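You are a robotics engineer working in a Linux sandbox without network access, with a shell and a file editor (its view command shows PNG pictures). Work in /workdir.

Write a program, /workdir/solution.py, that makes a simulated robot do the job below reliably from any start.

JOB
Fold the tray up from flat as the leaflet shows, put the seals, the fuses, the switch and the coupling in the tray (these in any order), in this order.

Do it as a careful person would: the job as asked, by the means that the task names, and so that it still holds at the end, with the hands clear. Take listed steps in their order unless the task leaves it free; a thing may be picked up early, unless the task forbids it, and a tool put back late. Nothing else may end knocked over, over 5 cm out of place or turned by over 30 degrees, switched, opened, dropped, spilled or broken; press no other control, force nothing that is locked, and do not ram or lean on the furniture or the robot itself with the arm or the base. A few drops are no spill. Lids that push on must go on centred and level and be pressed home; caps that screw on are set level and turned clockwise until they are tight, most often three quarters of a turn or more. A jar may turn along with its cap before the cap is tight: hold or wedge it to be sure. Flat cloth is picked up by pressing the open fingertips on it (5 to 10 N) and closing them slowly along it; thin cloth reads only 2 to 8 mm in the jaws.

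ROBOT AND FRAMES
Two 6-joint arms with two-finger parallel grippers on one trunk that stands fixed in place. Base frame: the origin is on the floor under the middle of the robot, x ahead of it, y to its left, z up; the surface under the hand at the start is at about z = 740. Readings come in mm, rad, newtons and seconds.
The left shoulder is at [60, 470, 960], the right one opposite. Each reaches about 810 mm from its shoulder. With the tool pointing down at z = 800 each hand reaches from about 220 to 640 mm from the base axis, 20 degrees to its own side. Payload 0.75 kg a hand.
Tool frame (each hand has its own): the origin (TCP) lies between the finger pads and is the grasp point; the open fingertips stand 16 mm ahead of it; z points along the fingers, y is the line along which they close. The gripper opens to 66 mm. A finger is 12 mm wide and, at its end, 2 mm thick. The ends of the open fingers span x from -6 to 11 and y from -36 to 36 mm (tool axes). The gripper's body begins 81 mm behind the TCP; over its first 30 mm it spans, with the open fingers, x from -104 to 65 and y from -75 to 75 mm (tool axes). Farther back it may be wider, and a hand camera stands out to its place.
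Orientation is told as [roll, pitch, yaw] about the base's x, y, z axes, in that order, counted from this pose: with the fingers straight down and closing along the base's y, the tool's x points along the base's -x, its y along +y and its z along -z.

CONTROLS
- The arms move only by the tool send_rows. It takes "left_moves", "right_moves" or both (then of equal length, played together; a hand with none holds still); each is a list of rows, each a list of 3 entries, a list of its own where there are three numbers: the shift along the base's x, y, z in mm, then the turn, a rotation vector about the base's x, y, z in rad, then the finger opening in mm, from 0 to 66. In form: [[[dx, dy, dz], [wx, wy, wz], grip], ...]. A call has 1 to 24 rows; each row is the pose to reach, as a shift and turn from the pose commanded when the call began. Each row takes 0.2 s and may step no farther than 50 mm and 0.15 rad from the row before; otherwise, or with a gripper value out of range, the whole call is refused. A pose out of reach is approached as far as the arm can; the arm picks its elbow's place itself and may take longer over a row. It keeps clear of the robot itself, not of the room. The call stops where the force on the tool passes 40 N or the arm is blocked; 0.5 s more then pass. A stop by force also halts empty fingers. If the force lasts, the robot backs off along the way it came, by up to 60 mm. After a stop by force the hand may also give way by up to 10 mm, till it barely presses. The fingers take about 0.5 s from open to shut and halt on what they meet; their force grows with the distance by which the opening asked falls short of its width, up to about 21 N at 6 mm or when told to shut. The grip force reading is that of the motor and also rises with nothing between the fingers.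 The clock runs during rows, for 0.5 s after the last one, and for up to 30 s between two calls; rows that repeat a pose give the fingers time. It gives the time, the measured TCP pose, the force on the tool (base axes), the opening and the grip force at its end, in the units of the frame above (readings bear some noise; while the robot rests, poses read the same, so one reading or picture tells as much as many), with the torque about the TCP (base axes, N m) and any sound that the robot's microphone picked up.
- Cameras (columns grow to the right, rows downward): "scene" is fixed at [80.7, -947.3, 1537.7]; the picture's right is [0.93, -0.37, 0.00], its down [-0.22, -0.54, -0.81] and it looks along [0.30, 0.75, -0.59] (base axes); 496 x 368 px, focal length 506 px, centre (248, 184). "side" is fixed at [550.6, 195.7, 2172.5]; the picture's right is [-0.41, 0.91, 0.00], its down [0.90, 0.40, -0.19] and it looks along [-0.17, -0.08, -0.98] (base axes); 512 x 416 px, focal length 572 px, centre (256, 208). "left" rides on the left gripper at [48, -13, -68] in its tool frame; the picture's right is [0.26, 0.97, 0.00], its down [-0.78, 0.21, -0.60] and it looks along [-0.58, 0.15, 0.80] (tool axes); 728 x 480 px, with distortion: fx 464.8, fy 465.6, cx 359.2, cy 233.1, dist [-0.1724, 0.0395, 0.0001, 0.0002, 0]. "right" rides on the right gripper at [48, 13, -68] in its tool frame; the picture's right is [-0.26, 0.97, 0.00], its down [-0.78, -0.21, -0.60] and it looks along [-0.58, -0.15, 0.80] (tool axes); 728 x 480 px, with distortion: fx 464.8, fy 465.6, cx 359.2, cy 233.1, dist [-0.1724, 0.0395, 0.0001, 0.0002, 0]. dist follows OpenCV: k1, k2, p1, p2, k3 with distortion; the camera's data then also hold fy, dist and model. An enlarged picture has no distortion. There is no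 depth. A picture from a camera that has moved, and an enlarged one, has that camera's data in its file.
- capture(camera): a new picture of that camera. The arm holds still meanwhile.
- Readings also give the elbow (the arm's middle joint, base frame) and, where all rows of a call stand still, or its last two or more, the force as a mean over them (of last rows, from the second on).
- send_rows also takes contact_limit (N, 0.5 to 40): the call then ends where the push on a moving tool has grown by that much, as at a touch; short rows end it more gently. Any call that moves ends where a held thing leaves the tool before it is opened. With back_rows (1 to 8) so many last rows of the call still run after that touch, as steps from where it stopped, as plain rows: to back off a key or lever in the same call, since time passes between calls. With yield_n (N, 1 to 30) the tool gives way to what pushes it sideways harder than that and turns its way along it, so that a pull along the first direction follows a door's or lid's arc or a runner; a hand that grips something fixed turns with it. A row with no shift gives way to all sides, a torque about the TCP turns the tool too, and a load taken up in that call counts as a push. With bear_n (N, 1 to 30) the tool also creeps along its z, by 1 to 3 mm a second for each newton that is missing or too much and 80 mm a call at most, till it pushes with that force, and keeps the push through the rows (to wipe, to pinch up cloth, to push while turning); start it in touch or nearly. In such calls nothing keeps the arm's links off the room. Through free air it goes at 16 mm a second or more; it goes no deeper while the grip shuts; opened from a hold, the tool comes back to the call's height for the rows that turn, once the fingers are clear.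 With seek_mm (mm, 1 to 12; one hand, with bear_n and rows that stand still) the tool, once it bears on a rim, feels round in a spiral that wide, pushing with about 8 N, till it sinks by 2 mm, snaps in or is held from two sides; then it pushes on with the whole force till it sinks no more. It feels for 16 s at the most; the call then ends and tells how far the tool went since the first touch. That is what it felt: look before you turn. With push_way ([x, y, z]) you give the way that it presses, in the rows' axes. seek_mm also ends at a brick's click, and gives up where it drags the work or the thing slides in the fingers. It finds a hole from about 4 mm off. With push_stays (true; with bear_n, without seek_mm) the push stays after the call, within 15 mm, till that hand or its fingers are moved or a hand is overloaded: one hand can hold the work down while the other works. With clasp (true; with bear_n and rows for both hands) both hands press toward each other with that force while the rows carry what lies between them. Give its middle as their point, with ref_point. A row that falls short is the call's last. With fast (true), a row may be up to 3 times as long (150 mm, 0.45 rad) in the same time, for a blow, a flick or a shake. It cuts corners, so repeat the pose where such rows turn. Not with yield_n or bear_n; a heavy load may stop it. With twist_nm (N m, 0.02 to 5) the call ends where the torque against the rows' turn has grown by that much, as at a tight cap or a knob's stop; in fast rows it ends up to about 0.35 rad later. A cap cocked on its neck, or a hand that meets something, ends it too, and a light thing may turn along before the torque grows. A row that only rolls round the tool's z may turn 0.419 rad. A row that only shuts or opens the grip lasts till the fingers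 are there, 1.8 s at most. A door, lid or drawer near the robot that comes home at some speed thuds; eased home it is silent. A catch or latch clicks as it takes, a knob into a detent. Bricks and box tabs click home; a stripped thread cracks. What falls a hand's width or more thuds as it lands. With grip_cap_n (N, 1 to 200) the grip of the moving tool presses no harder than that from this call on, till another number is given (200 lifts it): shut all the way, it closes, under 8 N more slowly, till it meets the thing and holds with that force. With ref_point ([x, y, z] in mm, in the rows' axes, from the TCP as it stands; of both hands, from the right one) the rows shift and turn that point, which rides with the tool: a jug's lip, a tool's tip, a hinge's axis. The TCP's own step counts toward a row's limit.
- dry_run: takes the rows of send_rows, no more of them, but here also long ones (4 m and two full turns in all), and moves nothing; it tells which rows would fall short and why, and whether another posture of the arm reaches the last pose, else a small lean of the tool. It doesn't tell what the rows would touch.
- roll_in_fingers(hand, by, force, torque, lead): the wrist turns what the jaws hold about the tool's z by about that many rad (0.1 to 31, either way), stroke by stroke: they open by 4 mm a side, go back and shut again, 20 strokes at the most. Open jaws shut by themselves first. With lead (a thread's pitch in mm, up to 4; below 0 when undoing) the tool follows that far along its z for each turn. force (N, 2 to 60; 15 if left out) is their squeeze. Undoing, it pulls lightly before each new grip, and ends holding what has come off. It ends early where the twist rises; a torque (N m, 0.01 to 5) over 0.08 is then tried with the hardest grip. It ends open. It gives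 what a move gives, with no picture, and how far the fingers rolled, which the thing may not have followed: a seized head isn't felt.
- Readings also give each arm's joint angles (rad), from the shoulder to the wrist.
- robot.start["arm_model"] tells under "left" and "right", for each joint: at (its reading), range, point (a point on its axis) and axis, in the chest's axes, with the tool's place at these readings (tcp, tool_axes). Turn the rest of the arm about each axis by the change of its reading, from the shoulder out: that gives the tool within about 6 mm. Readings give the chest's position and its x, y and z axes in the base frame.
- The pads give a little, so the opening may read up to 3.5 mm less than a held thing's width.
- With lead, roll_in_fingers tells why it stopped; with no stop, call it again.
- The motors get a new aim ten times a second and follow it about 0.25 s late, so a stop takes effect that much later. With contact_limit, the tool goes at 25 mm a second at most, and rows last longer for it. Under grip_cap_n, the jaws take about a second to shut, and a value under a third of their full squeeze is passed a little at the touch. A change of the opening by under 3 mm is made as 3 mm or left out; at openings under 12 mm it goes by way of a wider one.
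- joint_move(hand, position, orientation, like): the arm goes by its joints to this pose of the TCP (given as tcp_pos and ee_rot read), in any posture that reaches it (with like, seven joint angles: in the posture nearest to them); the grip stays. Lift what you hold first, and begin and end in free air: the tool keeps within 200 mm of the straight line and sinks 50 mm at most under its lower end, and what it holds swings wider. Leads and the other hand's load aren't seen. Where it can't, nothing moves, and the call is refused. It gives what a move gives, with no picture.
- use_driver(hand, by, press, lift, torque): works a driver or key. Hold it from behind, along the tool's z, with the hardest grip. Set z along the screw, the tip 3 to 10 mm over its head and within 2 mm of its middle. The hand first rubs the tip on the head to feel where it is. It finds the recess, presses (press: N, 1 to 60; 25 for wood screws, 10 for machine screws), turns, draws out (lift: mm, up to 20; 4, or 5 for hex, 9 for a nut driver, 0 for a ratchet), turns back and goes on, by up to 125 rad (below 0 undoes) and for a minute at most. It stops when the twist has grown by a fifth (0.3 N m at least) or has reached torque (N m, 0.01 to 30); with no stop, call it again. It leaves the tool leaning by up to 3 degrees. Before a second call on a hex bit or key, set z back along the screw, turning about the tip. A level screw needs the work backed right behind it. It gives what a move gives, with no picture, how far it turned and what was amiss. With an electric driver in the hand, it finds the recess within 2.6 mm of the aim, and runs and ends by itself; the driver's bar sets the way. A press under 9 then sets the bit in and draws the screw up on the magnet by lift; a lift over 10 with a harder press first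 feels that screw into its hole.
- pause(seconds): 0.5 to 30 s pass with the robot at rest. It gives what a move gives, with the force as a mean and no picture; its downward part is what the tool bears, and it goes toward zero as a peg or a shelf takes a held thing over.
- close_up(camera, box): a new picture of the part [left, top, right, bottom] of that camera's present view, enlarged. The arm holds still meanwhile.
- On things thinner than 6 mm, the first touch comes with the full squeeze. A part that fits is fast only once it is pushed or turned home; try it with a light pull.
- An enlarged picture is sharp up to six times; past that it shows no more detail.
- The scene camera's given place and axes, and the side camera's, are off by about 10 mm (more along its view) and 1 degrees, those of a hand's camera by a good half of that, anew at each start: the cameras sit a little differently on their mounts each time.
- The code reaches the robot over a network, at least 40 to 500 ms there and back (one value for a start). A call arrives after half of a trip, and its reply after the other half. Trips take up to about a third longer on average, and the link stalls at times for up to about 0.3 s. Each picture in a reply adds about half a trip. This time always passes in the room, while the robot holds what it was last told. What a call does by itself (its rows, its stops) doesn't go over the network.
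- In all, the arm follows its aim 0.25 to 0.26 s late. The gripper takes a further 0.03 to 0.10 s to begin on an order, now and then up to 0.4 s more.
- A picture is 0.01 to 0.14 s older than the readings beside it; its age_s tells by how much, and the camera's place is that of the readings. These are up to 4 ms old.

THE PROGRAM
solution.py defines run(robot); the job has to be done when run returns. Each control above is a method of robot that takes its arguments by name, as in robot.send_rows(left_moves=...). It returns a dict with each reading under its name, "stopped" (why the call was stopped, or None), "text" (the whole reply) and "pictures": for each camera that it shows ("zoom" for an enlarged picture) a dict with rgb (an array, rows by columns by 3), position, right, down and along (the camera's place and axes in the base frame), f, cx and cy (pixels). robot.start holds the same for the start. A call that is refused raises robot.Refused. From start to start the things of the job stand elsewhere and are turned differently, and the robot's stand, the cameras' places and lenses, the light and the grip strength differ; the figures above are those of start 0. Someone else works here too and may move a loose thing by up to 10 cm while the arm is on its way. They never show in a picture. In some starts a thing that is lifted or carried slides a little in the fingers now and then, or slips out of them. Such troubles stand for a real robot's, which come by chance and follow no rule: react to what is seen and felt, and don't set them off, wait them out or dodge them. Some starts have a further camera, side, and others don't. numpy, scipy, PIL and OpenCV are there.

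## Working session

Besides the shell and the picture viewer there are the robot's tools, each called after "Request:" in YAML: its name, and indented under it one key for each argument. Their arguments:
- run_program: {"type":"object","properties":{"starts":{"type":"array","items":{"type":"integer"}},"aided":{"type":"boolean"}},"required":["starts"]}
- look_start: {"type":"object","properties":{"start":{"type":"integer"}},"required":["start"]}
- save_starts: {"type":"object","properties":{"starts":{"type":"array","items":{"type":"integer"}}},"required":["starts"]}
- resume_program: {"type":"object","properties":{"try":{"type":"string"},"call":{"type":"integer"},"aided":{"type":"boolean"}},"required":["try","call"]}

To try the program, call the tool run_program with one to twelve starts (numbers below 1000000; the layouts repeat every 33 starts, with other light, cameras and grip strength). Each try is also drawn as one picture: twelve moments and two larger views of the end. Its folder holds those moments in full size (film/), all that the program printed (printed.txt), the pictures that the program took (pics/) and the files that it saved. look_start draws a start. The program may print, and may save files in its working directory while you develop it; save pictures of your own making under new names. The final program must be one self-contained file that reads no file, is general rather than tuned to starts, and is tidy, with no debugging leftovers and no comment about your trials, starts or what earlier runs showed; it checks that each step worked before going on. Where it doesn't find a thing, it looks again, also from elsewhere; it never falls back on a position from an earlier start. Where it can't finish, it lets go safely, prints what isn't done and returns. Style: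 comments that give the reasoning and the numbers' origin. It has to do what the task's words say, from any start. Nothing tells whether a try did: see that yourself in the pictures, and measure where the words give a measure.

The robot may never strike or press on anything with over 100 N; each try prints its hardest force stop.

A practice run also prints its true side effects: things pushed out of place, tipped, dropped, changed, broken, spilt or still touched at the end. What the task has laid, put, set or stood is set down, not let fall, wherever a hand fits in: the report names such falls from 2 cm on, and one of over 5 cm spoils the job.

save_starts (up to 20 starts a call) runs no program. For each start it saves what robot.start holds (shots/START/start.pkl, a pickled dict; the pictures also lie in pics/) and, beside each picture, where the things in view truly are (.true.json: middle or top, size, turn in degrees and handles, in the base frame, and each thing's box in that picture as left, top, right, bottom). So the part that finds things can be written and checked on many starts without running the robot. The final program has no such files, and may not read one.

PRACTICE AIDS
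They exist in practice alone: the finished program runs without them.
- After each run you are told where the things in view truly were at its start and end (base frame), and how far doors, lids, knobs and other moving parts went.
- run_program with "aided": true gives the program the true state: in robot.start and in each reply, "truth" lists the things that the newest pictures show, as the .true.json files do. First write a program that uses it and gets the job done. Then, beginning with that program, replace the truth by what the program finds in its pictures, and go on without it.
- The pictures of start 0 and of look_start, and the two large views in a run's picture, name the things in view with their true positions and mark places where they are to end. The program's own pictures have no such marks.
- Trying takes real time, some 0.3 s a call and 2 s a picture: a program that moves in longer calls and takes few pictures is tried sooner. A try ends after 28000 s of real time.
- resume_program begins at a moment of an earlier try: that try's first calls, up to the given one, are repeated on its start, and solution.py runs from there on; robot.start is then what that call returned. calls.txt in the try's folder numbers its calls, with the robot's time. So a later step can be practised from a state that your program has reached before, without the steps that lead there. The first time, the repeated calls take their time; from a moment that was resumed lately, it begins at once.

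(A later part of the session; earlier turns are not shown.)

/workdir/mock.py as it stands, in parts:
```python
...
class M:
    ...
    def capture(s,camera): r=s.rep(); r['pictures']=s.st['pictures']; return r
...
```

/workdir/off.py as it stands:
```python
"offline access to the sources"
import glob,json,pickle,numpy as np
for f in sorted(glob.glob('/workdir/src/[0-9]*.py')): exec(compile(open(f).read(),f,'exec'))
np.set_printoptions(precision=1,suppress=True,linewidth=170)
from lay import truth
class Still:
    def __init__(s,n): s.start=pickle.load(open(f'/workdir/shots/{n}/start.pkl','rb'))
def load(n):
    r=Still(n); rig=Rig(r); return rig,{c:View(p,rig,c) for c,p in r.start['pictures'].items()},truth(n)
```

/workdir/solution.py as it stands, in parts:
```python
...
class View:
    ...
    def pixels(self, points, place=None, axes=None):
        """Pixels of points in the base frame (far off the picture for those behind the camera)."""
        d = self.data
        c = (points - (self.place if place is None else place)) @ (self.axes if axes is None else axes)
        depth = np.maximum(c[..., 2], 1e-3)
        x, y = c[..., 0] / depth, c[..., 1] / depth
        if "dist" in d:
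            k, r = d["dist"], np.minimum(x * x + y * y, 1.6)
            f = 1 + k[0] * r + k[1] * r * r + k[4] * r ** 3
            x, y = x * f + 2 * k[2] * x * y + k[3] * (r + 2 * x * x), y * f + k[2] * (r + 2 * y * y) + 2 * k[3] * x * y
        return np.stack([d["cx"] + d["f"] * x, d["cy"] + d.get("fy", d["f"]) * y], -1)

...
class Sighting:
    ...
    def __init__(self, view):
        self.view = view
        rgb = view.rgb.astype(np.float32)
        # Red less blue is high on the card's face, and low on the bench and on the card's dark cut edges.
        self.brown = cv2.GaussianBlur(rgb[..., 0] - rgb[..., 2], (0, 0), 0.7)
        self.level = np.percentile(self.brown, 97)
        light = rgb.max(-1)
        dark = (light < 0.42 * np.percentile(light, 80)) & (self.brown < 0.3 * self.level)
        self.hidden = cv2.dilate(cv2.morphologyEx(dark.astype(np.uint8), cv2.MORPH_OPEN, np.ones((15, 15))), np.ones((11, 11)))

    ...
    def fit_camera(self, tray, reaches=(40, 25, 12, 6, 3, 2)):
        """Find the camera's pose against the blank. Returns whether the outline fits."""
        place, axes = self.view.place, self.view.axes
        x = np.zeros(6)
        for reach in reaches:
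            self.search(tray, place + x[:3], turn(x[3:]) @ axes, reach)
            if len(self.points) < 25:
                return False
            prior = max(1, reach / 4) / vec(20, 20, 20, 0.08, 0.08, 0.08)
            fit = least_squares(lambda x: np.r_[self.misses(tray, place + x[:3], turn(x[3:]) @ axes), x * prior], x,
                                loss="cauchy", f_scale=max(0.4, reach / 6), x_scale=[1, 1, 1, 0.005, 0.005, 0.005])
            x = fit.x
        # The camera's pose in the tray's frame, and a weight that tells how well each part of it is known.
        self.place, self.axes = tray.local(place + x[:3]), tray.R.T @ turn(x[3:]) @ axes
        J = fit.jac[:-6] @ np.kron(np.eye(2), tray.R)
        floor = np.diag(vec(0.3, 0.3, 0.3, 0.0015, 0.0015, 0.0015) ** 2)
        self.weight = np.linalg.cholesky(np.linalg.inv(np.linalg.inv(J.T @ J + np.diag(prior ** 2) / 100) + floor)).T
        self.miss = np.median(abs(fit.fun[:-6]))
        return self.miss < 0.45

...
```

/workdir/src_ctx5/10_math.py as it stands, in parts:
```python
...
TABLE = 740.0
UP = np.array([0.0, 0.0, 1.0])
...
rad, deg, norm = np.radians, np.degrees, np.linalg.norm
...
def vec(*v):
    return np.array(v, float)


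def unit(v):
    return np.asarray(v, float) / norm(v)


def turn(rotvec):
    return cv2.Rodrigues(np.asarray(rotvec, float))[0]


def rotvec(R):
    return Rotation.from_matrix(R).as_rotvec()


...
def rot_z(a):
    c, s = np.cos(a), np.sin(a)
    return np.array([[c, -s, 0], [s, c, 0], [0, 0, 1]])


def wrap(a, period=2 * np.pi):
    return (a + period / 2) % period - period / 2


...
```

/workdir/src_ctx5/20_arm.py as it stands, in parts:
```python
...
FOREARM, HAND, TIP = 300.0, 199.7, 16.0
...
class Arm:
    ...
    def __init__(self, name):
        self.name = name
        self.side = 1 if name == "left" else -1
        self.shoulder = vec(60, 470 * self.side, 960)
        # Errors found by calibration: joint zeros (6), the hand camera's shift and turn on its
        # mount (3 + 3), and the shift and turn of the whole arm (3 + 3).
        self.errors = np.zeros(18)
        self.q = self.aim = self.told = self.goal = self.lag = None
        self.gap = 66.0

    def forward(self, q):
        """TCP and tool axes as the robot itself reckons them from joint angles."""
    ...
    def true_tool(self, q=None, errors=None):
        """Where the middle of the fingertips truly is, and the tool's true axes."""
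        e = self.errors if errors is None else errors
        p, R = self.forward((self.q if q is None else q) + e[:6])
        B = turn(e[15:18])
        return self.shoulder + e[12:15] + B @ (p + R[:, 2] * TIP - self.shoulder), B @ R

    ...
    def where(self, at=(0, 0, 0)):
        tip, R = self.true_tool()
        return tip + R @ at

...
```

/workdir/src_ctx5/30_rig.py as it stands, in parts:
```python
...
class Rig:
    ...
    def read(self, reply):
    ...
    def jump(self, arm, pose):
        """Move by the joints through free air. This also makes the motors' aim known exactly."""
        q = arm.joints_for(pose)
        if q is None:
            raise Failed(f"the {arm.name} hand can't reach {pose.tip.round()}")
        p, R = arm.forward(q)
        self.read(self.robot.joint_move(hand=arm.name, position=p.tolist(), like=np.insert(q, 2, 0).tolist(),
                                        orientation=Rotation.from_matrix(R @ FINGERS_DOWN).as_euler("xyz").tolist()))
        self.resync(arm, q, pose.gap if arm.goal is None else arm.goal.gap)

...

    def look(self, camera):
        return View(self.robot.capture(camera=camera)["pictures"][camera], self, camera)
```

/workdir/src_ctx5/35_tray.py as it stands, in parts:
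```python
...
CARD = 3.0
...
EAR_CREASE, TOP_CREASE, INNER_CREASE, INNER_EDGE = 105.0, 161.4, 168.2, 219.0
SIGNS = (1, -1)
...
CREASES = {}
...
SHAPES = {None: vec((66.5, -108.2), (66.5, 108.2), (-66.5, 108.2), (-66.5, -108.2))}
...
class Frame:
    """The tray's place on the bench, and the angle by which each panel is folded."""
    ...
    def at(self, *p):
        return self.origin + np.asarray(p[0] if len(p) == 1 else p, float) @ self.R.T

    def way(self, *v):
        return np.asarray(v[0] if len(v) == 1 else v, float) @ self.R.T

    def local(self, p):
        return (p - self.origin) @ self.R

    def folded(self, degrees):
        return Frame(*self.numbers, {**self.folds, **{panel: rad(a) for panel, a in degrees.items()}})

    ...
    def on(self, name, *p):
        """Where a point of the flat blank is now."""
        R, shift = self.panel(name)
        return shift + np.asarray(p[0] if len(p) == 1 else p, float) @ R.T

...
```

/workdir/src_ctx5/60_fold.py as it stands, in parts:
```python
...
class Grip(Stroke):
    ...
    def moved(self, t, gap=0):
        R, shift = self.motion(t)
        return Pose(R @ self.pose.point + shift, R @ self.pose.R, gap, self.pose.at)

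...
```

View /workdir/my/a.png

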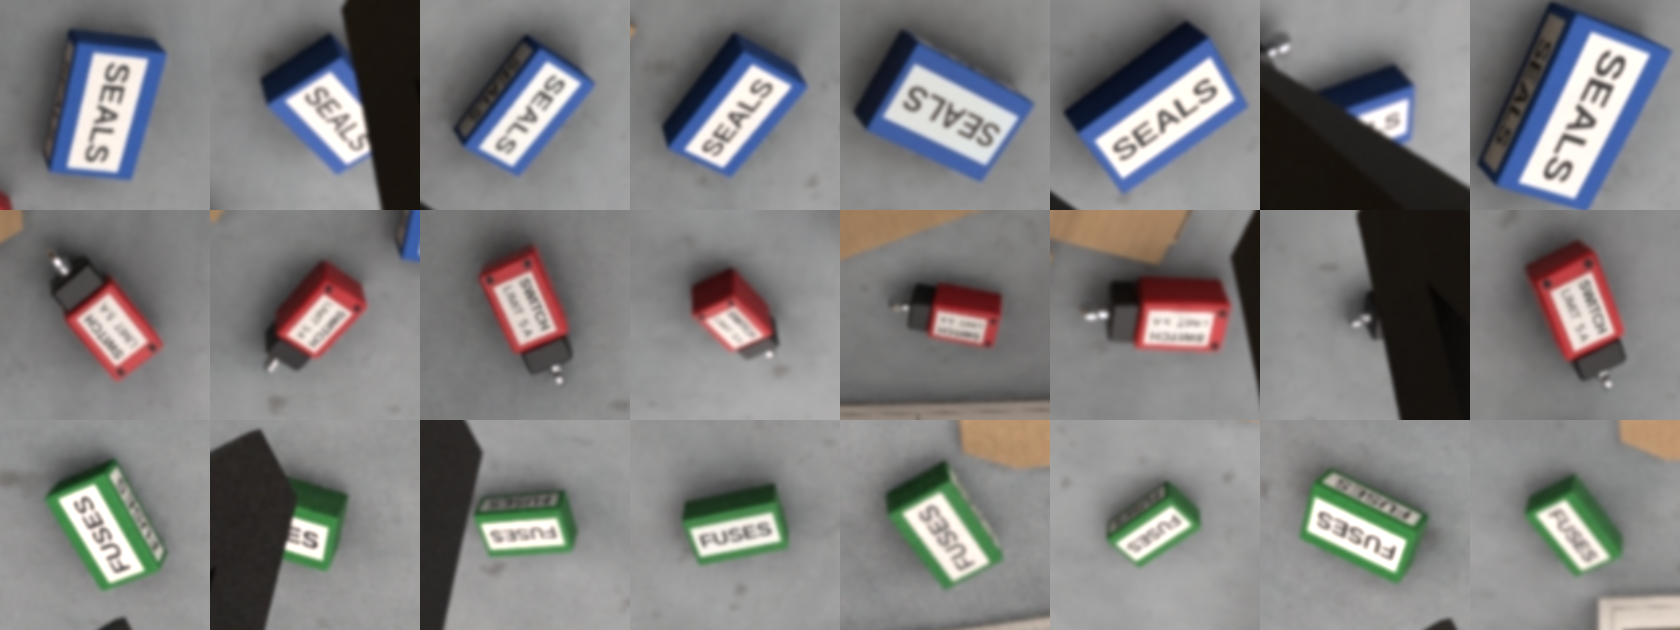

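```bash
cd /workdir && cat > src/40_vision.py <<'EOF'
# ---------------------------------------------------------------- pictures

def bench_colour(rgb):
    """The bench is the coolest of the large bright things in a picture from high up."""
    pixels = rgb[::4, ::4].reshape(-1, 3)
    light = pixels.mean(1)
    pixels = pixels[light > 0.6 * np.percentile(light, 80)]
    warmth = (pixels[:, 0] - pixels[:, 2]) / pixels.sum(1)
    low, high = np.percentile(warmth, (8, 25))
    return np.median(pixels[(warmth >= low) & (warmth <= high)], 0)


def grown(mask, size):
    return cv2.dilate(mask.astype(np.uint8), np.ones((size, size)))


class View:
    """A hand camera's picture, balanced so that the bench is grey. The camera's place follows from
    the arm's calibration."""

    def __init__(self, picture, arm):
        self.data, self.arm, self.q = picture, arm, arm.q
        p, R = arm.forward(self.q)
        axes = Rotation.from_matrix(np.column_stack([picture[k] for k in ("right", "down", "along")])).as_matrix()
        self.mount = R.T @ (picture["position"] - p) - TIP * UP, R.T @ axes
        self.place, self.axes = self.pose_with(arm.errors)

        rgb = cv2.GaussianBlur(picture["rgb"].astype(np.float32), (0, 0), 0.7)
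        if arm.white is None:
            arm.white = bench_colour(rgb)
        rgb /= arm.white
        self.rgb = rgb / np.percentile(rgb.mean(-1)[::4, ::4], 80).astype(np.float32)
        self.light = self.rgb.mean(-1)
        red, green, blue = self.rgb.transpose(2, 0, 1)
        # Red less blue is high on the card's face, and low on the bench and on the card's dark cut edges.
        self.brown = red - blue
        self.warmth = self.brown / (self.light + 0.05)
        self.card = (self.warmth > 0.33) & (green - blue > 0.2 * self.brown)
        dark = ((self.light < 0.42) & (self.warmth < 0.3)).astype(np.uint8)
        self.hidden = grown(cv2.morphologyEx(dark, cv2.MORPH_OPEN, np.ones((15, 15))), 11) > 0  # by the black hands

    def pose_with(self, errors):
        tip, R = self.arm.true_tool(self.q, errors)
        return tip + R @ (self.mount[0] + errors[6:9]), R @ turn(errors[9:12]) @ self.mount[1]

    def pixels(self, points, pose=None):
        """Pixels of points in the base frame (far off the picture for those behind the camera)."""
        d, (place, axes) = self.data, pose or (self.place, self.axes)
        c = (points - place) @ axes
        depth = np.maximum(c[..., 2], 1e-3)
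        x, y = c[..., 0] / depth, c[..., 1] / depth
        k, r = d["dist"], np.minimum(x * x + y * y, 1.6)
        f = 1 + k[0] * r + k[1] * r * r + k[4] * r ** 3
        x, y = x * f + 2 * k[2] * x * y + k[3] * (r + 2 * x * x), y * f + k[2] * (r + 2 * y * y) + 2 * k[3] * x * y
        return np.stack([d["cx"] + d["f"] * x, d["cy"] + d["fy"] * y], -1)

    def on_plane(self, pixels, z):
        d = self.data
        K = np.array([[d["f"], 0, d["cx"]], [0, d["fy"], d["cy"]], [0, 0, 1]])
        xy = cv2.undistortPoints(np.asarray(pixels, float).reshape(-1, 1, 2), K, vec(*d["dist"]))[:, 0]
        rays = np.c_[xy, np.ones(len(xy))] @ self.axes.T
        return self.place + rays * ((z - self.place[2]) / np.minimum(rays[:, 2:], -1e-3))

    def shadow(self, points, z):
        """Where the lines of sight through these points meet a level plane."""
        return self.place[:2] + (points - self.place)[..., :2] * (self.place[2] - z) / np.maximum(self.place[2] - points[..., 2:], 1)

    def sample(self, image, pixels, outside=0.0):
        """The image's values at these pixels."""
        return map_coordinates(image, [pixels[..., 1] - 0.5, pixels[..., 0] - 0.5], np.float32, order=1, cval=outside)

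    def votes(self, mask):
        """1 where the mask holds, -1 where it doesn't, 0 where a hand is in the way."""
        return np.where(self.hidden, 0, 2 * mask.astype(np.float32) - 1)


# ---------------------------------------------------------------- the tray in pictures

CELL = 3.0
BENCH_MAP = np.stack(np.meshgrid(np.arange(60, 840, CELL), np.arange(-600, 600, CELL), TABLE + CARD, indexing="ij"), -1)[:, :, 0]


def silhouette(view, tray):
    """The cells of the bench's map that the tray covers as seen from this camera."""
    mask = np.zeros(BENCH_MAP.shape[:2], np.float32)
    for name, corners in SHAPES.items():
        cells = (view.shadow(tray.on(name, np.c_[corners, np.full(len(corners), CARD / 2)]), TABLE + CARD) - BENCH_MAP[0, 0, :2]) / CELL
        cv2.fillConvexPoly(mask, np.round(cells[:, ::-1] * 16).astype(np.int32), 1, shift=4)
    return mask


def slide_to_fit(views, tray, reach, turns):
    """Slide the tray by up to `reach` mm and turn it by each of these degrees till it covers most of what
    looks like card and least of what doesn't. Returns it, and the share of its seen area that is card."""
    n = int(reach / CELL)
    maps = [view.sample(view.votes(view.card), view.pixels(BENCH_MAP)) for view in views]
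    padded = [np.pad(m, n) for m in maps]
    best = -np.inf, None
    for angle in turns:
        turned = tray.moved(0, 0, rad(angle))
        scores = sum(cv2.matchTemplate(m, silhouette(view, turned), cv2.TM_CCORR) for view, m in zip(views, padded))
        if scores.max() > best[0]:
            best = scores.max(), turned.moved(*CELL * (vec(*np.unravel_index(scores.argmax(), scores.shape)) - n), 0)
    seen = np.concatenate([m[silhouette(view, best[1]) > 0] for view, m in zip(views, maps)])
    return best[1], (seen > 0).sum() / max((seen != 0).sum(), 500)


def outline_of(corners, slot=False):
    """Points 3 mm apart along a panel's sides, each with the way out of the card."""
    rows = []
    for a, b in zip(corners, np.roll(corners, -1, 0)):
        out = unit([b[1] - a[1], a[0] - b[0]])
        out *= np.sign(out @ (a - corners.mean(0))) * (-1 if slot else 1)
        rows += [(*(a + (b - a) * t), 0, *out, 0) for t in np.arange(1.5, norm(b - a) - 1, 3) / norm(b - a)]
    return np.array(rows)


def cut_edges(name):
    """A panel's outline less its creases."""
    rows = outline_of(SHAPES[name])
    for other, (parent, crease, out) in CREASES.items():
        if name in (other, parent):
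            rows = rows[abs((rows[:, :3] - crease) @ out) > 0.6]
    if name and name[0] == "inner":   # the tabs are left out
        rows = rows[(abs(rows[:, 1]) < INNER_EDGE - 1) | (abs(abs(rows[:, 0]) - 35) > 14)]
    return rows


SLOTS = np.vstack([outline_of(vec((21.1, 99.7), (21.1, 104.4), (48.7, 104.4), (48.7, 99.7)) * mirror, True)
                   for mirror in itertools.product(SIGNS, SIGNS)])
BLANK_EDGES = np.vstack([cut_edges(name) for name in CREASES] + [SLOTS]) + (0, 0, CARD, 0, 0, 0)
# Slots and slits are too fine and too close to other edges to be searched for from afar.
BLANK_FINE = (abs(BLANK_EDGES[:, 0]) < 72) & (abs(BLANK_EDGES[:, 1]) < 170)


def nearest_falls(view, points, outs, alongs, reach, pose=None):
    """Search across edges, `reach` pixels either way, for where the card's colour falls off most.
    Returns the pixels found, the normals there, and the size of the fall (0 where hidden)."""
    uv, out, along = (view.pixels(points + d, pose) for d in (0, outs, alongs))
    normals = (along - uv)[:, ::-1] * (1, -1)
    normals *= (np.sign((normals * (out - uv)).sum(1)) / (norm(normals, axis=1) + 1e-9))[:, None]
    steps = np.arange(-reach - 1, reach + 1.01, 0.5)
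    profile = view.sample(view.brown, uv[:, None] + steps[:, None] * normals[:, None], np.nan)
    fall, steps = np.nan_to_num(profile[:, :-4] - profile[:, 4:]), steps[2:-2]
    i, rows = np.clip(fall.argmax(1), 1, len(steps) - 2), np.arange(len(uv))
    a, b, c = fall[rows, i - 1], fall[rows, i], fall[rows, i + 1]
    found = uv + (steps[i] + 0.5 * np.clip((a - c) / np.minimum(a - 2 * b + c, -1e-6) / 2, -1, 1))[:, None] * normals
    return found, normals, np.where(view.sample(view.hidden.astype(np.float32), found, 1) > 0, 0, b)


FALL = 0.1  # a fifth of the lit card's red less blue


# ---------------------------------------------------------------- calibration

# What the task says of the errors: joints some degrees, camera mounts about 6 mm and 0.6 degrees.
ERROR_SIZES = vec(0.02, 0.01, 0.01, 0.05, 0.03, 0.03, 6, 6, 6, 0.012, 0.012, 0.012, 1.5, 1.5, 1.5, 0.003, 0.003, 0.003)


class Sighting:
    """A camera's pose against the flat blank, and the open fingertips in the same picture."""

    def __init__(self, view, tray):
        self.view, self.miss = view, np.inf
        tray, _ = slide_to_fit([view], tray, 70, range(-12, 13, 3))
        x = np.zeros(6)

        def pose(x):
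            return view.place + x[:3], turn(x[3:]) @ view.axes
        for reach in (30, 20, 12, 6, 3, 2):
            edges = BLANK_EDGES[~BLANK_FINE] if reach > 10 else BLANK_EDGES
            points, outs = tray.at(edges[:, :3]), tray.way(edges[:, 3:])
            found, normals, fall = nearest_falls(view, points, outs, np.cross(UP, outs), reach, pose(x))
            points, found, normals = (a[fall > FALL] for a in (points, found, normals))
            if len(points) < 25:
                return
            prior = max(1, reach / 4) / vec(20, 20, 20, 0.08, 0.08, 0.08)
            fit = least_squares(lambda x: np.r_[((view.pixels(points, pose(x)) - found) * normals).sum(1), x * prior], x,
                                loss="cauchy", f_scale=max(0.4, reach / 6), x_scale=[1, 1, 1, 0.005, 0.005, 0.005])
            x = fit.x
        # The camera's pose in the tray's frame, and a weight that tells how well each part of it is known.
        self.place, self.axes = tray.local(pose(x)[0]), tray.R.T @ pose(x)[1]
        J = fit.jac[:-6] @ np.kron(np.eye(2), tray.R)
        floor = np.diag(vec(0.3, 0.3, 0.3, 0.0015, 0.0015, 0.0015) ** 2)
        self.weight = np.linalg.cholesky(np.linalg.inv(np.linalg.inv(J.T @ J + np.diag(prior ** 2) / 100) + floor)).T
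        self.miss = np.median(abs(fit.fun[:-6]))
        self.tips = [self.fingertip(side) for side in SIGNS]

    def tip_pixels(self, side, errors):
        corners = vec((-1.1, 33, 0), (9.1, 33, 0), (9.1, 35, 0)) * (1, side, 1)
        return self.view.pixels(corners, (self.view.mount[0] + errors[6:9], turn(errors[9:12]) @ self.view.mount[1]))

    def fingertip(self, side):
        """Five directions round a fingertip in the picture, and how far the finger reaches in each."""
        a, b, _ = self.tip_pixels(side, np.zeros(18))
        along = unit(b - a)
        across = -side * vec(along[1], -along[0]) * np.sign(along[1])
        ways = np.array([np.cos(t) * across + np.sin(t) * along for t in rad(vec(75, 45, 15, -8, -22))])
        dark = cv2.morphologyEx((self.view.light < 0.48).astype(np.uint8), cv2.MORPH_OPEN, np.ones((3, 3)))
        labels = cv2.connectedComponents(dark)[1]
        half = np.array_split(labels, 2, axis=1)[side > 0]
        pixels = np.argwhere(labels == np.bincount(half[half > 0], minlength=1).argmax())[:, ::-1] + 0.5
        pixels = pixels[norm(pixels - (a + b) / 2, axis=1) < 110]
        return ways, (pixels @ ways.T).max(0, initial=-1e3)

    def tip_misses(self, errors):
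        return np.concatenate([(self.tip_pixels(side, errors) @ ways.T).max(0) - reach
                               for side, (ways, reach) in zip(SIGNS, self.tips)])

    def pose_miss(self, tray, errors):
        place, axes = self.view.pose_with(errors)
        return self.weight @ np.r_[tray.local(place) - self.place, rotvec(tray.R.T @ axes @ self.axes.T)]


def calibrate(arms, sightings, tray):
    """Fit both arms' errors and the blank's place to the sightings. Returns that place, and each
    sighting's miss in units of what it should be."""
    def state(x):
        return tray.moved(*x[:3] * (10, 10, 0.05)), dict(zip(arms, x[3:].reshape(2, 18) * ERROR_SIZES))

    def misses(x):
        frame, errors = state(x)
        tips = [np.median([s.tip_misses(errors[arm]) for s in sightings if s.view.arm is arm], 0) / 0.6 for arm in arms]
        return np.concatenate([s.pose_miss(frame, errors[s.view.arm]) for s in sightings] + tips + [x[:3] / 3, x[3:]])
    fit = least_squares(misses, np.zeros(39), loss="soft_l1", f_scale=2)
    frame, errors = state(fit.x)
    for arm in arms:
        arm.errors = errors[arm]
    return frame, np.sqrt((fit.fun[:6 * len(sightings)].reshape(-1, 6) ** 2).mean(1))
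EOF
cat > src/45_things.py <<'EOF'
# ---------------------------------------------------------------- the leaflet and the parts

def sheet_axes(yaw):
    """Along the lower edge, up the sheet and out of it, for an A3 leaflet that leans back by 30 degrees."""
    return rot_z(yaw) @ np.column_stack([(0, -1, 0), (0.5, 0, 0.866), (-0.866, 0, 0.5)])


def find_leaflet(views):
    """Paper is a little warmer than the bench. Find the place at which points on the sheet's lower
    part look like paper, and points round it like bench. Returns it and the share of points that agree."""
    inside = [(u, v, 0) for u in np.linspace(-202, 202, 13) for v in (10, 45, 110)] + [(u * 202, v, 0) for u in SIGNS for v in (25, 75, 150)]
    beside = [(u * w, v, 0) for u in SIGNS for w in (218, 240) for v in (25, 75, 110, 150)]
    before = [(u, -0.5 * d, 0.866 * d) for u in np.linspace(-200, 200, 13) for d in (8, 22)]
    points, signs = vec(*inside, *beside, *before), np.r_[[1] * len(inside), [-1] * len(beside + before)]
    votes = [cv2.blur(view.votes(cv2.blur(view.warmth, (5, 5)) > 0.08) * ~view.card, (5, 5)) for view in views]
    best = vec(620, 0, 0)
    for spans, steps in (((170, 330, 0.8), (14, 30, 0.08)), ((15, 30, 0.08), (3, 5, 0.016))):
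        xs, ys, yaws = (middle + np.arange(-span, span + step / 2, step) for middle, span, step in zip(best, spans, steps))
        places = np.array([(x, y, TABLE + 2) for x in xs for y in ys])
        scores = np.array([sum(view.sample(vote, view.pixels(places[:, None] + points @ sheet_axes(yaw).T)) for view, vote in zip(views, votes)) * signs
                           for yaw in yaws])
        i, j = np.unravel_index(np.clip(scores, -2, 2).sum(-1).argmax(), scores.shape[:2])
        best = vec(*places[j, :2], yaws[i])
    return (places[j], sheet_axes(yaws[i])), (scores[i, j] > 0.3).mean()


class Part:
    """A part that lies on the bench or in the tray. `body` is the length, width and height of its coloured box."""

    channel, body, length = None, None, None

    def __init__(self, name):
        self.name, self.middle, self.yaw, self.floor = name, None, 0.0, TABLE

    @property
    def width(self):
        return self.body[1]

    @property
    def height(self):
        return self.body[2]

    def distance(self, points):
        p = (points - (*self.middle, self.floor + self.height / 2)) @ rot_z(self.yaw)
        return norm(np.maximum(abs(p) - vec(self.length, self.width, self.height) / 2, 0), axis=-1)

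    def corners(self, x, y, yaw, floor):
        return vec(x, y, floor) + vec(*itertools.product((-0.5, 0.5), (-0.5, 0.5), (0, 1))) * self.body @ rot_z(yaw).T

    def sightings(self, view, floor):
        """For each blob of the part's colour: how badly (mm) the box's outline fits it, and the box's place."""
        own, others = view.rgb[..., self.channel], np.delete(view.rgb, self.channel, -1).max(-1)
        mask = cv2.morphologyEx((own > self.RATIO * others + 0.03).astype(np.uint8), cv2.MORPH_OPEN, np.ones((2, 2)))
        count, labels, stats, _ = cv2.connectedComponentsWithStats(grown(mask, 7))
        ways = np.array([(np.cos(a), np.sin(a)) for a in np.arange(24) * np.pi / 12])
        z = floor + self.height / 2
        for label in range(1, count):
            if stats[label, 4] < 300:
                continue
            hull = cv2.convexHull(np.argwhere((labels == label) & (mask > 0))[:, ::-1].astype(np.int32))[:, 0] + 0.5
            outline = view.on_plane(hull, z)[:, :2]
            reach, middle = (outline @ ways.T).max(0), (outline.min(0) + outline.max(0)) / 2
            if np.ptp(outline, axis=0).max() < 2.5 * self.body[0]:
                fit = min((least_squares(lambda x: (view.shadow(self.corners(*x, floor), z) @ ways.T).max(0) - reach, (*middle, yaw),
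                                         x_scale=(1, 1, 0.03)) for yaw in (0, 1, 2)), key=lambda fit: fit.cost)
                yield (np.sqrt(np.mean(fit.fun ** 2)), *self.whole(view, fit.x[:2], fit.x[2], floor))

    def whole(self, view, middle, yaw, floor):
        return middle, yaw


class Seals(Part):
    channel, RATIO, body, length = 2, 1.3, vec(70, 45, 22), 70


class Fuses(Part):
    channel, RATIO, body, length = 1, 1.25, vec(55, 34, 20), 55


class Switch(Part):
    channel, RATIO, body, length = 0, 2.0, vec(48, 30, 24), 73

    def whole(self, view, middle, yaw, floor):
        """The black head and its plunger stand out at one end of the red body."""
        def light(yaw):
            spots = vec(*middle, floor) + vec(*itertools.product((28, 32, 36), (-6, 0, 6), (12, 20))) @ rot_z(yaw).T
            return view.sample(view.rgb[..., 0], view.pixels(spots), 0.6).mean()
        yaw = min((yaw, yaw + np.pi), key=light)
        return middle + rot_z(yaw)[:2, 0] * (self.length - self.body[0]) / 2, yaw


class Coupling(Part):
    """As grey as the bench, but with a dark bore in its top and an orange spider that shows at its side."""

    body, length = vec(34, 34, 30), 34

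    def sightings(self, view, floor):
        red, green, blue = view.rgb.transpose(2, 0, 1)
        orange = np.argwhere((red > 1.55 * green + 0.02) & (green > 1.35 * blue) & (red > 0.3))[:, ::-1] + 0.5
        if not len(orange):
            return
        spider = view.on_plane(orange, floor + 15)[:, :2]
        around = cv2.morphologyEx(view.light, cv2.MORPH_CLOSE, np.ones((41, 41)))
        count, labels, stats, middles = cv2.connectedComponentsWithStats((view.light < 0.45 * around).astype(np.uint8))
        ring = np.array([(np.cos(a), np.sin(a), 0) for a in np.arange(16) * np.pi / 8])
        for label in np.flatnonzero((stats[:, 4] > 12) & (stats[:, 4] < 1500)):
            middle = view.on_plane(middles[label] + 0.5, floor + self.height)[0]
            bore, face = (view.sample(view.light, view.pixels(middle + np.vstack([r * ring for r in radii]))) for radii in ((1, 3), (8, 11, 14)))
            near = (norm(spider - middle[:2], axis=1) < 26).sum()
            if near >= 3 and bore.max() < 0.7 * face.min():
                yield 10 * face.std() / face.mean() + 2 * bore.mean() / face.mean(), middle[:2], 0.0
EOF
python3 - <<'EOF'
import re
s=open('/workdir/src/35_tray.py').read()
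s=s.replace('''    def folded(self, degrees):''','''    def moved(self, x, y, yaw):
        return Frame(*self.numbers + (x, y, yaw), self.folds)

    def folded(self, degrees):''')
open('/workdir/src/35_tray.py','w').write(s)
s=open('/workdir/src/20_arm.py').read()
s=s.replace("self.q = self.aim = self.told = self.goal = self.lag = None\n        self.gap = 66.0","self.q = self.aim = self.goal = self.goal_q = self.lag = None\n        self.gap, self.white = 66.0, None")
open('/workdir/src/20_arm.py','w').write(s)
s=open('/workdir/src/30_rig.py').read()
s=s.replace('''    def look(self, camera):
        return View(self.robot.capture(camera=camera)["pictures"][camera], self, camera)''','''    def look(self, arm):
        return View(self.robot.capture(camera=arm.name)["pictures"][arm.name], arm)''')
open('/workdir/src/30_rig.py','w').write(s)
s=open('/workdir/off.py').read()
s=s.replace("{c:View(p,rig,c) for c,p in r.start['pictures'].items()}","{a.name:View(r.start['pictures'][a.name],a) for a in rig.arms}")
open('/workdir/off.py','w').write(s)
EOF
cat > c3.py <<'EOF'
from off import *
import time
P=[Seals('seals'),Switch('switch'),Fuses('fuses'),Coupling('coupling')]
tiles=[]
for n in list(range(0,33)):
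    rig,V,T=load(n); t0=time.time(); views=list(V.values())
    tr,share=slide_to_fit(views,Frame(400,0,0),200,range(-56,57,4)); t1=time.time()
    lf,ag=find_leaflet(views); t2=time.time()
    o='%2d tray %s %.2f leaf %.2f |'%(n,(np.r_[tr.numbers[:2]-T['tray']['centre'][:2],wrap(deg(tr.yaw)-T['tray']['yaw']-90,180)]).round(),share,ag)
    for p in P:
        s=sorted([s for v in views for s in p.sightings(v,TABLE)],key=lambda s:s[0])
        o+=' %s'%p.name[:2]+''.join(' %.1f:%d/%d'%(x[0],norm(x[1]-T[p.name]['centre'][:2]),wrap(deg(x[2])-T[p.name]['yaw'],360 if p.name=='switch' else 180)) for x in s[:2])
    print(o)
    if n in(0,7,15,20,25,26,28,5):
      for v in views:
        im=np.clip(v.rgb[...,::-1]*190,0,255).astype(np.uint8).copy(); im[v.hidden]=(60,0,60)
        c=vec((-210,0,0),(210,0,0),(210,297,0),(-210,297,0)); c=np.vstack([np.linspace(a,b,20) for a,b in zip(c,np.roll(c,-1,0))])
        for u in v.pixels(lf[0]+c@lf[1].T): cv2.circle(im,tuple(np.clip(u,-999,2000).astype(int).tolist()),3,(0,0,255),-1)
        for u in v.pixels(tr.at(BLANK_EDGES[:,:3])): cv2.circle(im,tuple(np.clip(u,-999,2000).astype(int).tolist()),2,(0,255,0),-1)
        tiles.append(cv2.resize(im,(420,277),interpolation=cv2.INTER_AREA))
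print(t1-t0,t2-t1)
cv2.imwrite('my/a.png',np.vstack([np.hstack(tiles[i:i+4]) for i in range(0,16,4)]))
EOF
python3 c3.py
```

```text
 0 tray [ 4.  8. -1.] 0.86 leaf 0.69 | se 14.2:591/-34 23.3:39/61 sw 5.0:17/3 fu 1.5:4/3 co 0.5:11/-57
 1 tray [-12.   3.   2.] 0.94 leaf 0.78 | se 0.9:20/-2 11.9:631/1 sw 3.1:12/-3 fu co 0.7:25/-72
 2 tray [13. 16.  0.] 0.93 leaf 0.67 | se 18.5:587/46 27.0:44/-46 sw 4.3:7/-173 fu 10.7:19/-89 co 0.6:26/17
 3 tray [-3. -3.  4.] 0.98 leaf 0.79 | se 7.8:9/-17 23.5:423/33 sw 7.9:32/-154 fu 2.1:22/4 13.5:1367/-79 co 0.4:11/-1
 4 tray [-15.  -7.   2.] 0.96 leaf 0.76 | se 4.0:21/1 sw 5.4:19/1 fu 3.3:16/-3 co 0.6:14/6
 5 tray [ 7. 16.  0.] 0.96 leaf 0.80 | se 2.5:33/0 sw 3.5:26/0 fu 2.2:27/-5 co
 6 tray [9. 6. 1.] 0.94 leaf 0.87 | se 1.6:10/0 9.4:634/-88 sw fu 2.3:27/4 co
 7 tray [-10.   5.  -9.] 0.80 leaf 0.79 | se 6.8:21/-11 15.1:681/61 sw fu 1.6:16/0 co 0.8:27/29
 8 tray [ 8. -4.  4.] 0.98 leaf 0.80 | se 1.4:13/4 7.0:526/49 sw 3.2:40/-176 fu 1.4:31/6 7.5:1281/16 co
 9 tray [ -2. -15.   3.] 0.91 leaf 0.77 | se 4.5:25/5 15.7:405/-48 sw fu 0.5:22/3 8.4:1214/33 co 0.7:10/-7
10 tray [ 21. -10.  -1.] 0.96 leaf 0.78 | se 3.1:21/3 25.4:1285/-26 sw 5.0:44/-177 fu 19.4:57/6 co 0.6:29/-2
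11 tray [  1. -21.   3.] 0.92 leaf 0.77 | se 15.7:33/-51 sw fu 6.5:30/-7 co 0.9:12/1
12 tray [-13.   7.  -3.] 0.91 leaf 0.54 | se 6.8:691/59 13.6:480/64 sw fu 17.1:59/89 co
13 tray [-8. 13.  2.] 0.95 leaf 0.69 | se 0.8:9/0 sw 4.9:7/7 fu 2.6:24/4 7.8:1069/10 co 0.7:18/61
14 tray [ 3. -5. -1.] 0.95 leaf 0.78 | se 1.7:32/0 sw 2.7:28/0 fu 2.3:7/1 co
15 tray [-19.  -9.  -3.] 0.96 leaf 0.78 | se 1.7:16/0 sw 8.7:20/-7 fu 1.4:18/0 9.1:1269/63 co 0.9:20/-37
16 tray [-6. 15. -1.] 0.91 leaf 0.83 | se 15.6:567/-40 18.2:31/-54 sw 10.3:7/-28 fu 1.8:15/0 17.4:1364/0 co
17 tray [  5. -21.   5.] 0.98 leaf 0.77 | se sw 4.7:25/0 fu co 0.8:32/80
18 tray [-11. -10.  -4.] 0.92 leaf 0.82 | se 13.0:42/-68 sw 6.3:17/0 fu 2.1:30/-4 co
19 tray [-5. -1. -2.] 0.95 leaf 0.83 | se 4.5:29/6 sw 7.3:22/-1 fu 2.7:7/-3 co 0.8:12/29
20 tray [-2.  8. -1.] 0.94 leaf 0.68 | se 3.5:9/0 10.9:1204/-28 sw 6.7:27/177 15.0:384/-152 fu 2.5:2/0 co
21 tray [ 5. -3.  3.] 0.96 leaf 0.78 | se 6.9:471/37 14.5:14/-88 sw 5.1:1/2 fu 1.2:34/3 co 0.4:3/-30
22 tray [-13. -20.   0.] 0.94 leaf 0.91 | se 7.0:587/69 sw 4.1:51/-179 fu 4.5:13/-9 co 0.7:16/-64
23 tray [  3. -13.  -4.] 0.94 leaf 0.79 | se 3.6:8/-4 8.9:554/62 sw 7.1:7/-10 fu 2.3:26/1 co 0.7:16/-77
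24 tray [19.  4.  6.] 0.96 leaf 0.72 | se 2.2:22/-1 9.4:623/75 sw 7.8:25/-11 fu 2.6:69/3 co 0.6:46/-67
25 tray [ -7. -10.   4.] 0.96 leaf 0.76 | se sw 4.5:14/1 16.9:405/103 fu 1.1:19/2 co 0.7:13/84
26 tray [-16.  -2.   5.] 0.93 leaf 0.79 | se 5.0:33/2 sw 10.1:11/11 15.9:477/-58 fu co 0.6:5/30
27 tray [ 2. -3. -2.] 0.93 leaf 0.67 | se 1.0:21/0 sw 4.4:21/4 fu 2.2:15/-1 co
28 tray [-11.  16.  -1.] 0.98 leaf 0.86 | se 32.9:58/-68 sw 3.0:25/0 18.0:39/-151 fu 7.5:3/3 co
29 tray [ 5. -3.  2.] 0.80 leaf 0.62 | se 3.1:392/-49 9.9:16/27 sw fu 4.0:15/0 7.7:1394/-36 co 0.4:10/-53
30 tray [-4. -2.  0.] 0.91 leaf 0.75 | se 1.3:3/-2 18.9:548/-42 sw 7.6:15/-24 fu 2.8:3/4 co
31 tray [ 32. -16.   4.] 0.96 leaf 0.80 | se 0.7:18/1 sw 4.7:16/5 fu co
32 tray [ 28. -33.  -2.] 0.89 leaf 0.74 | se 4.9:413/-45 8.3:13/18 sw fu 2.9:28/-8 6.6:1251/58 co 0.6:43/7
0.3113226890563965 0.1611008644104004
```

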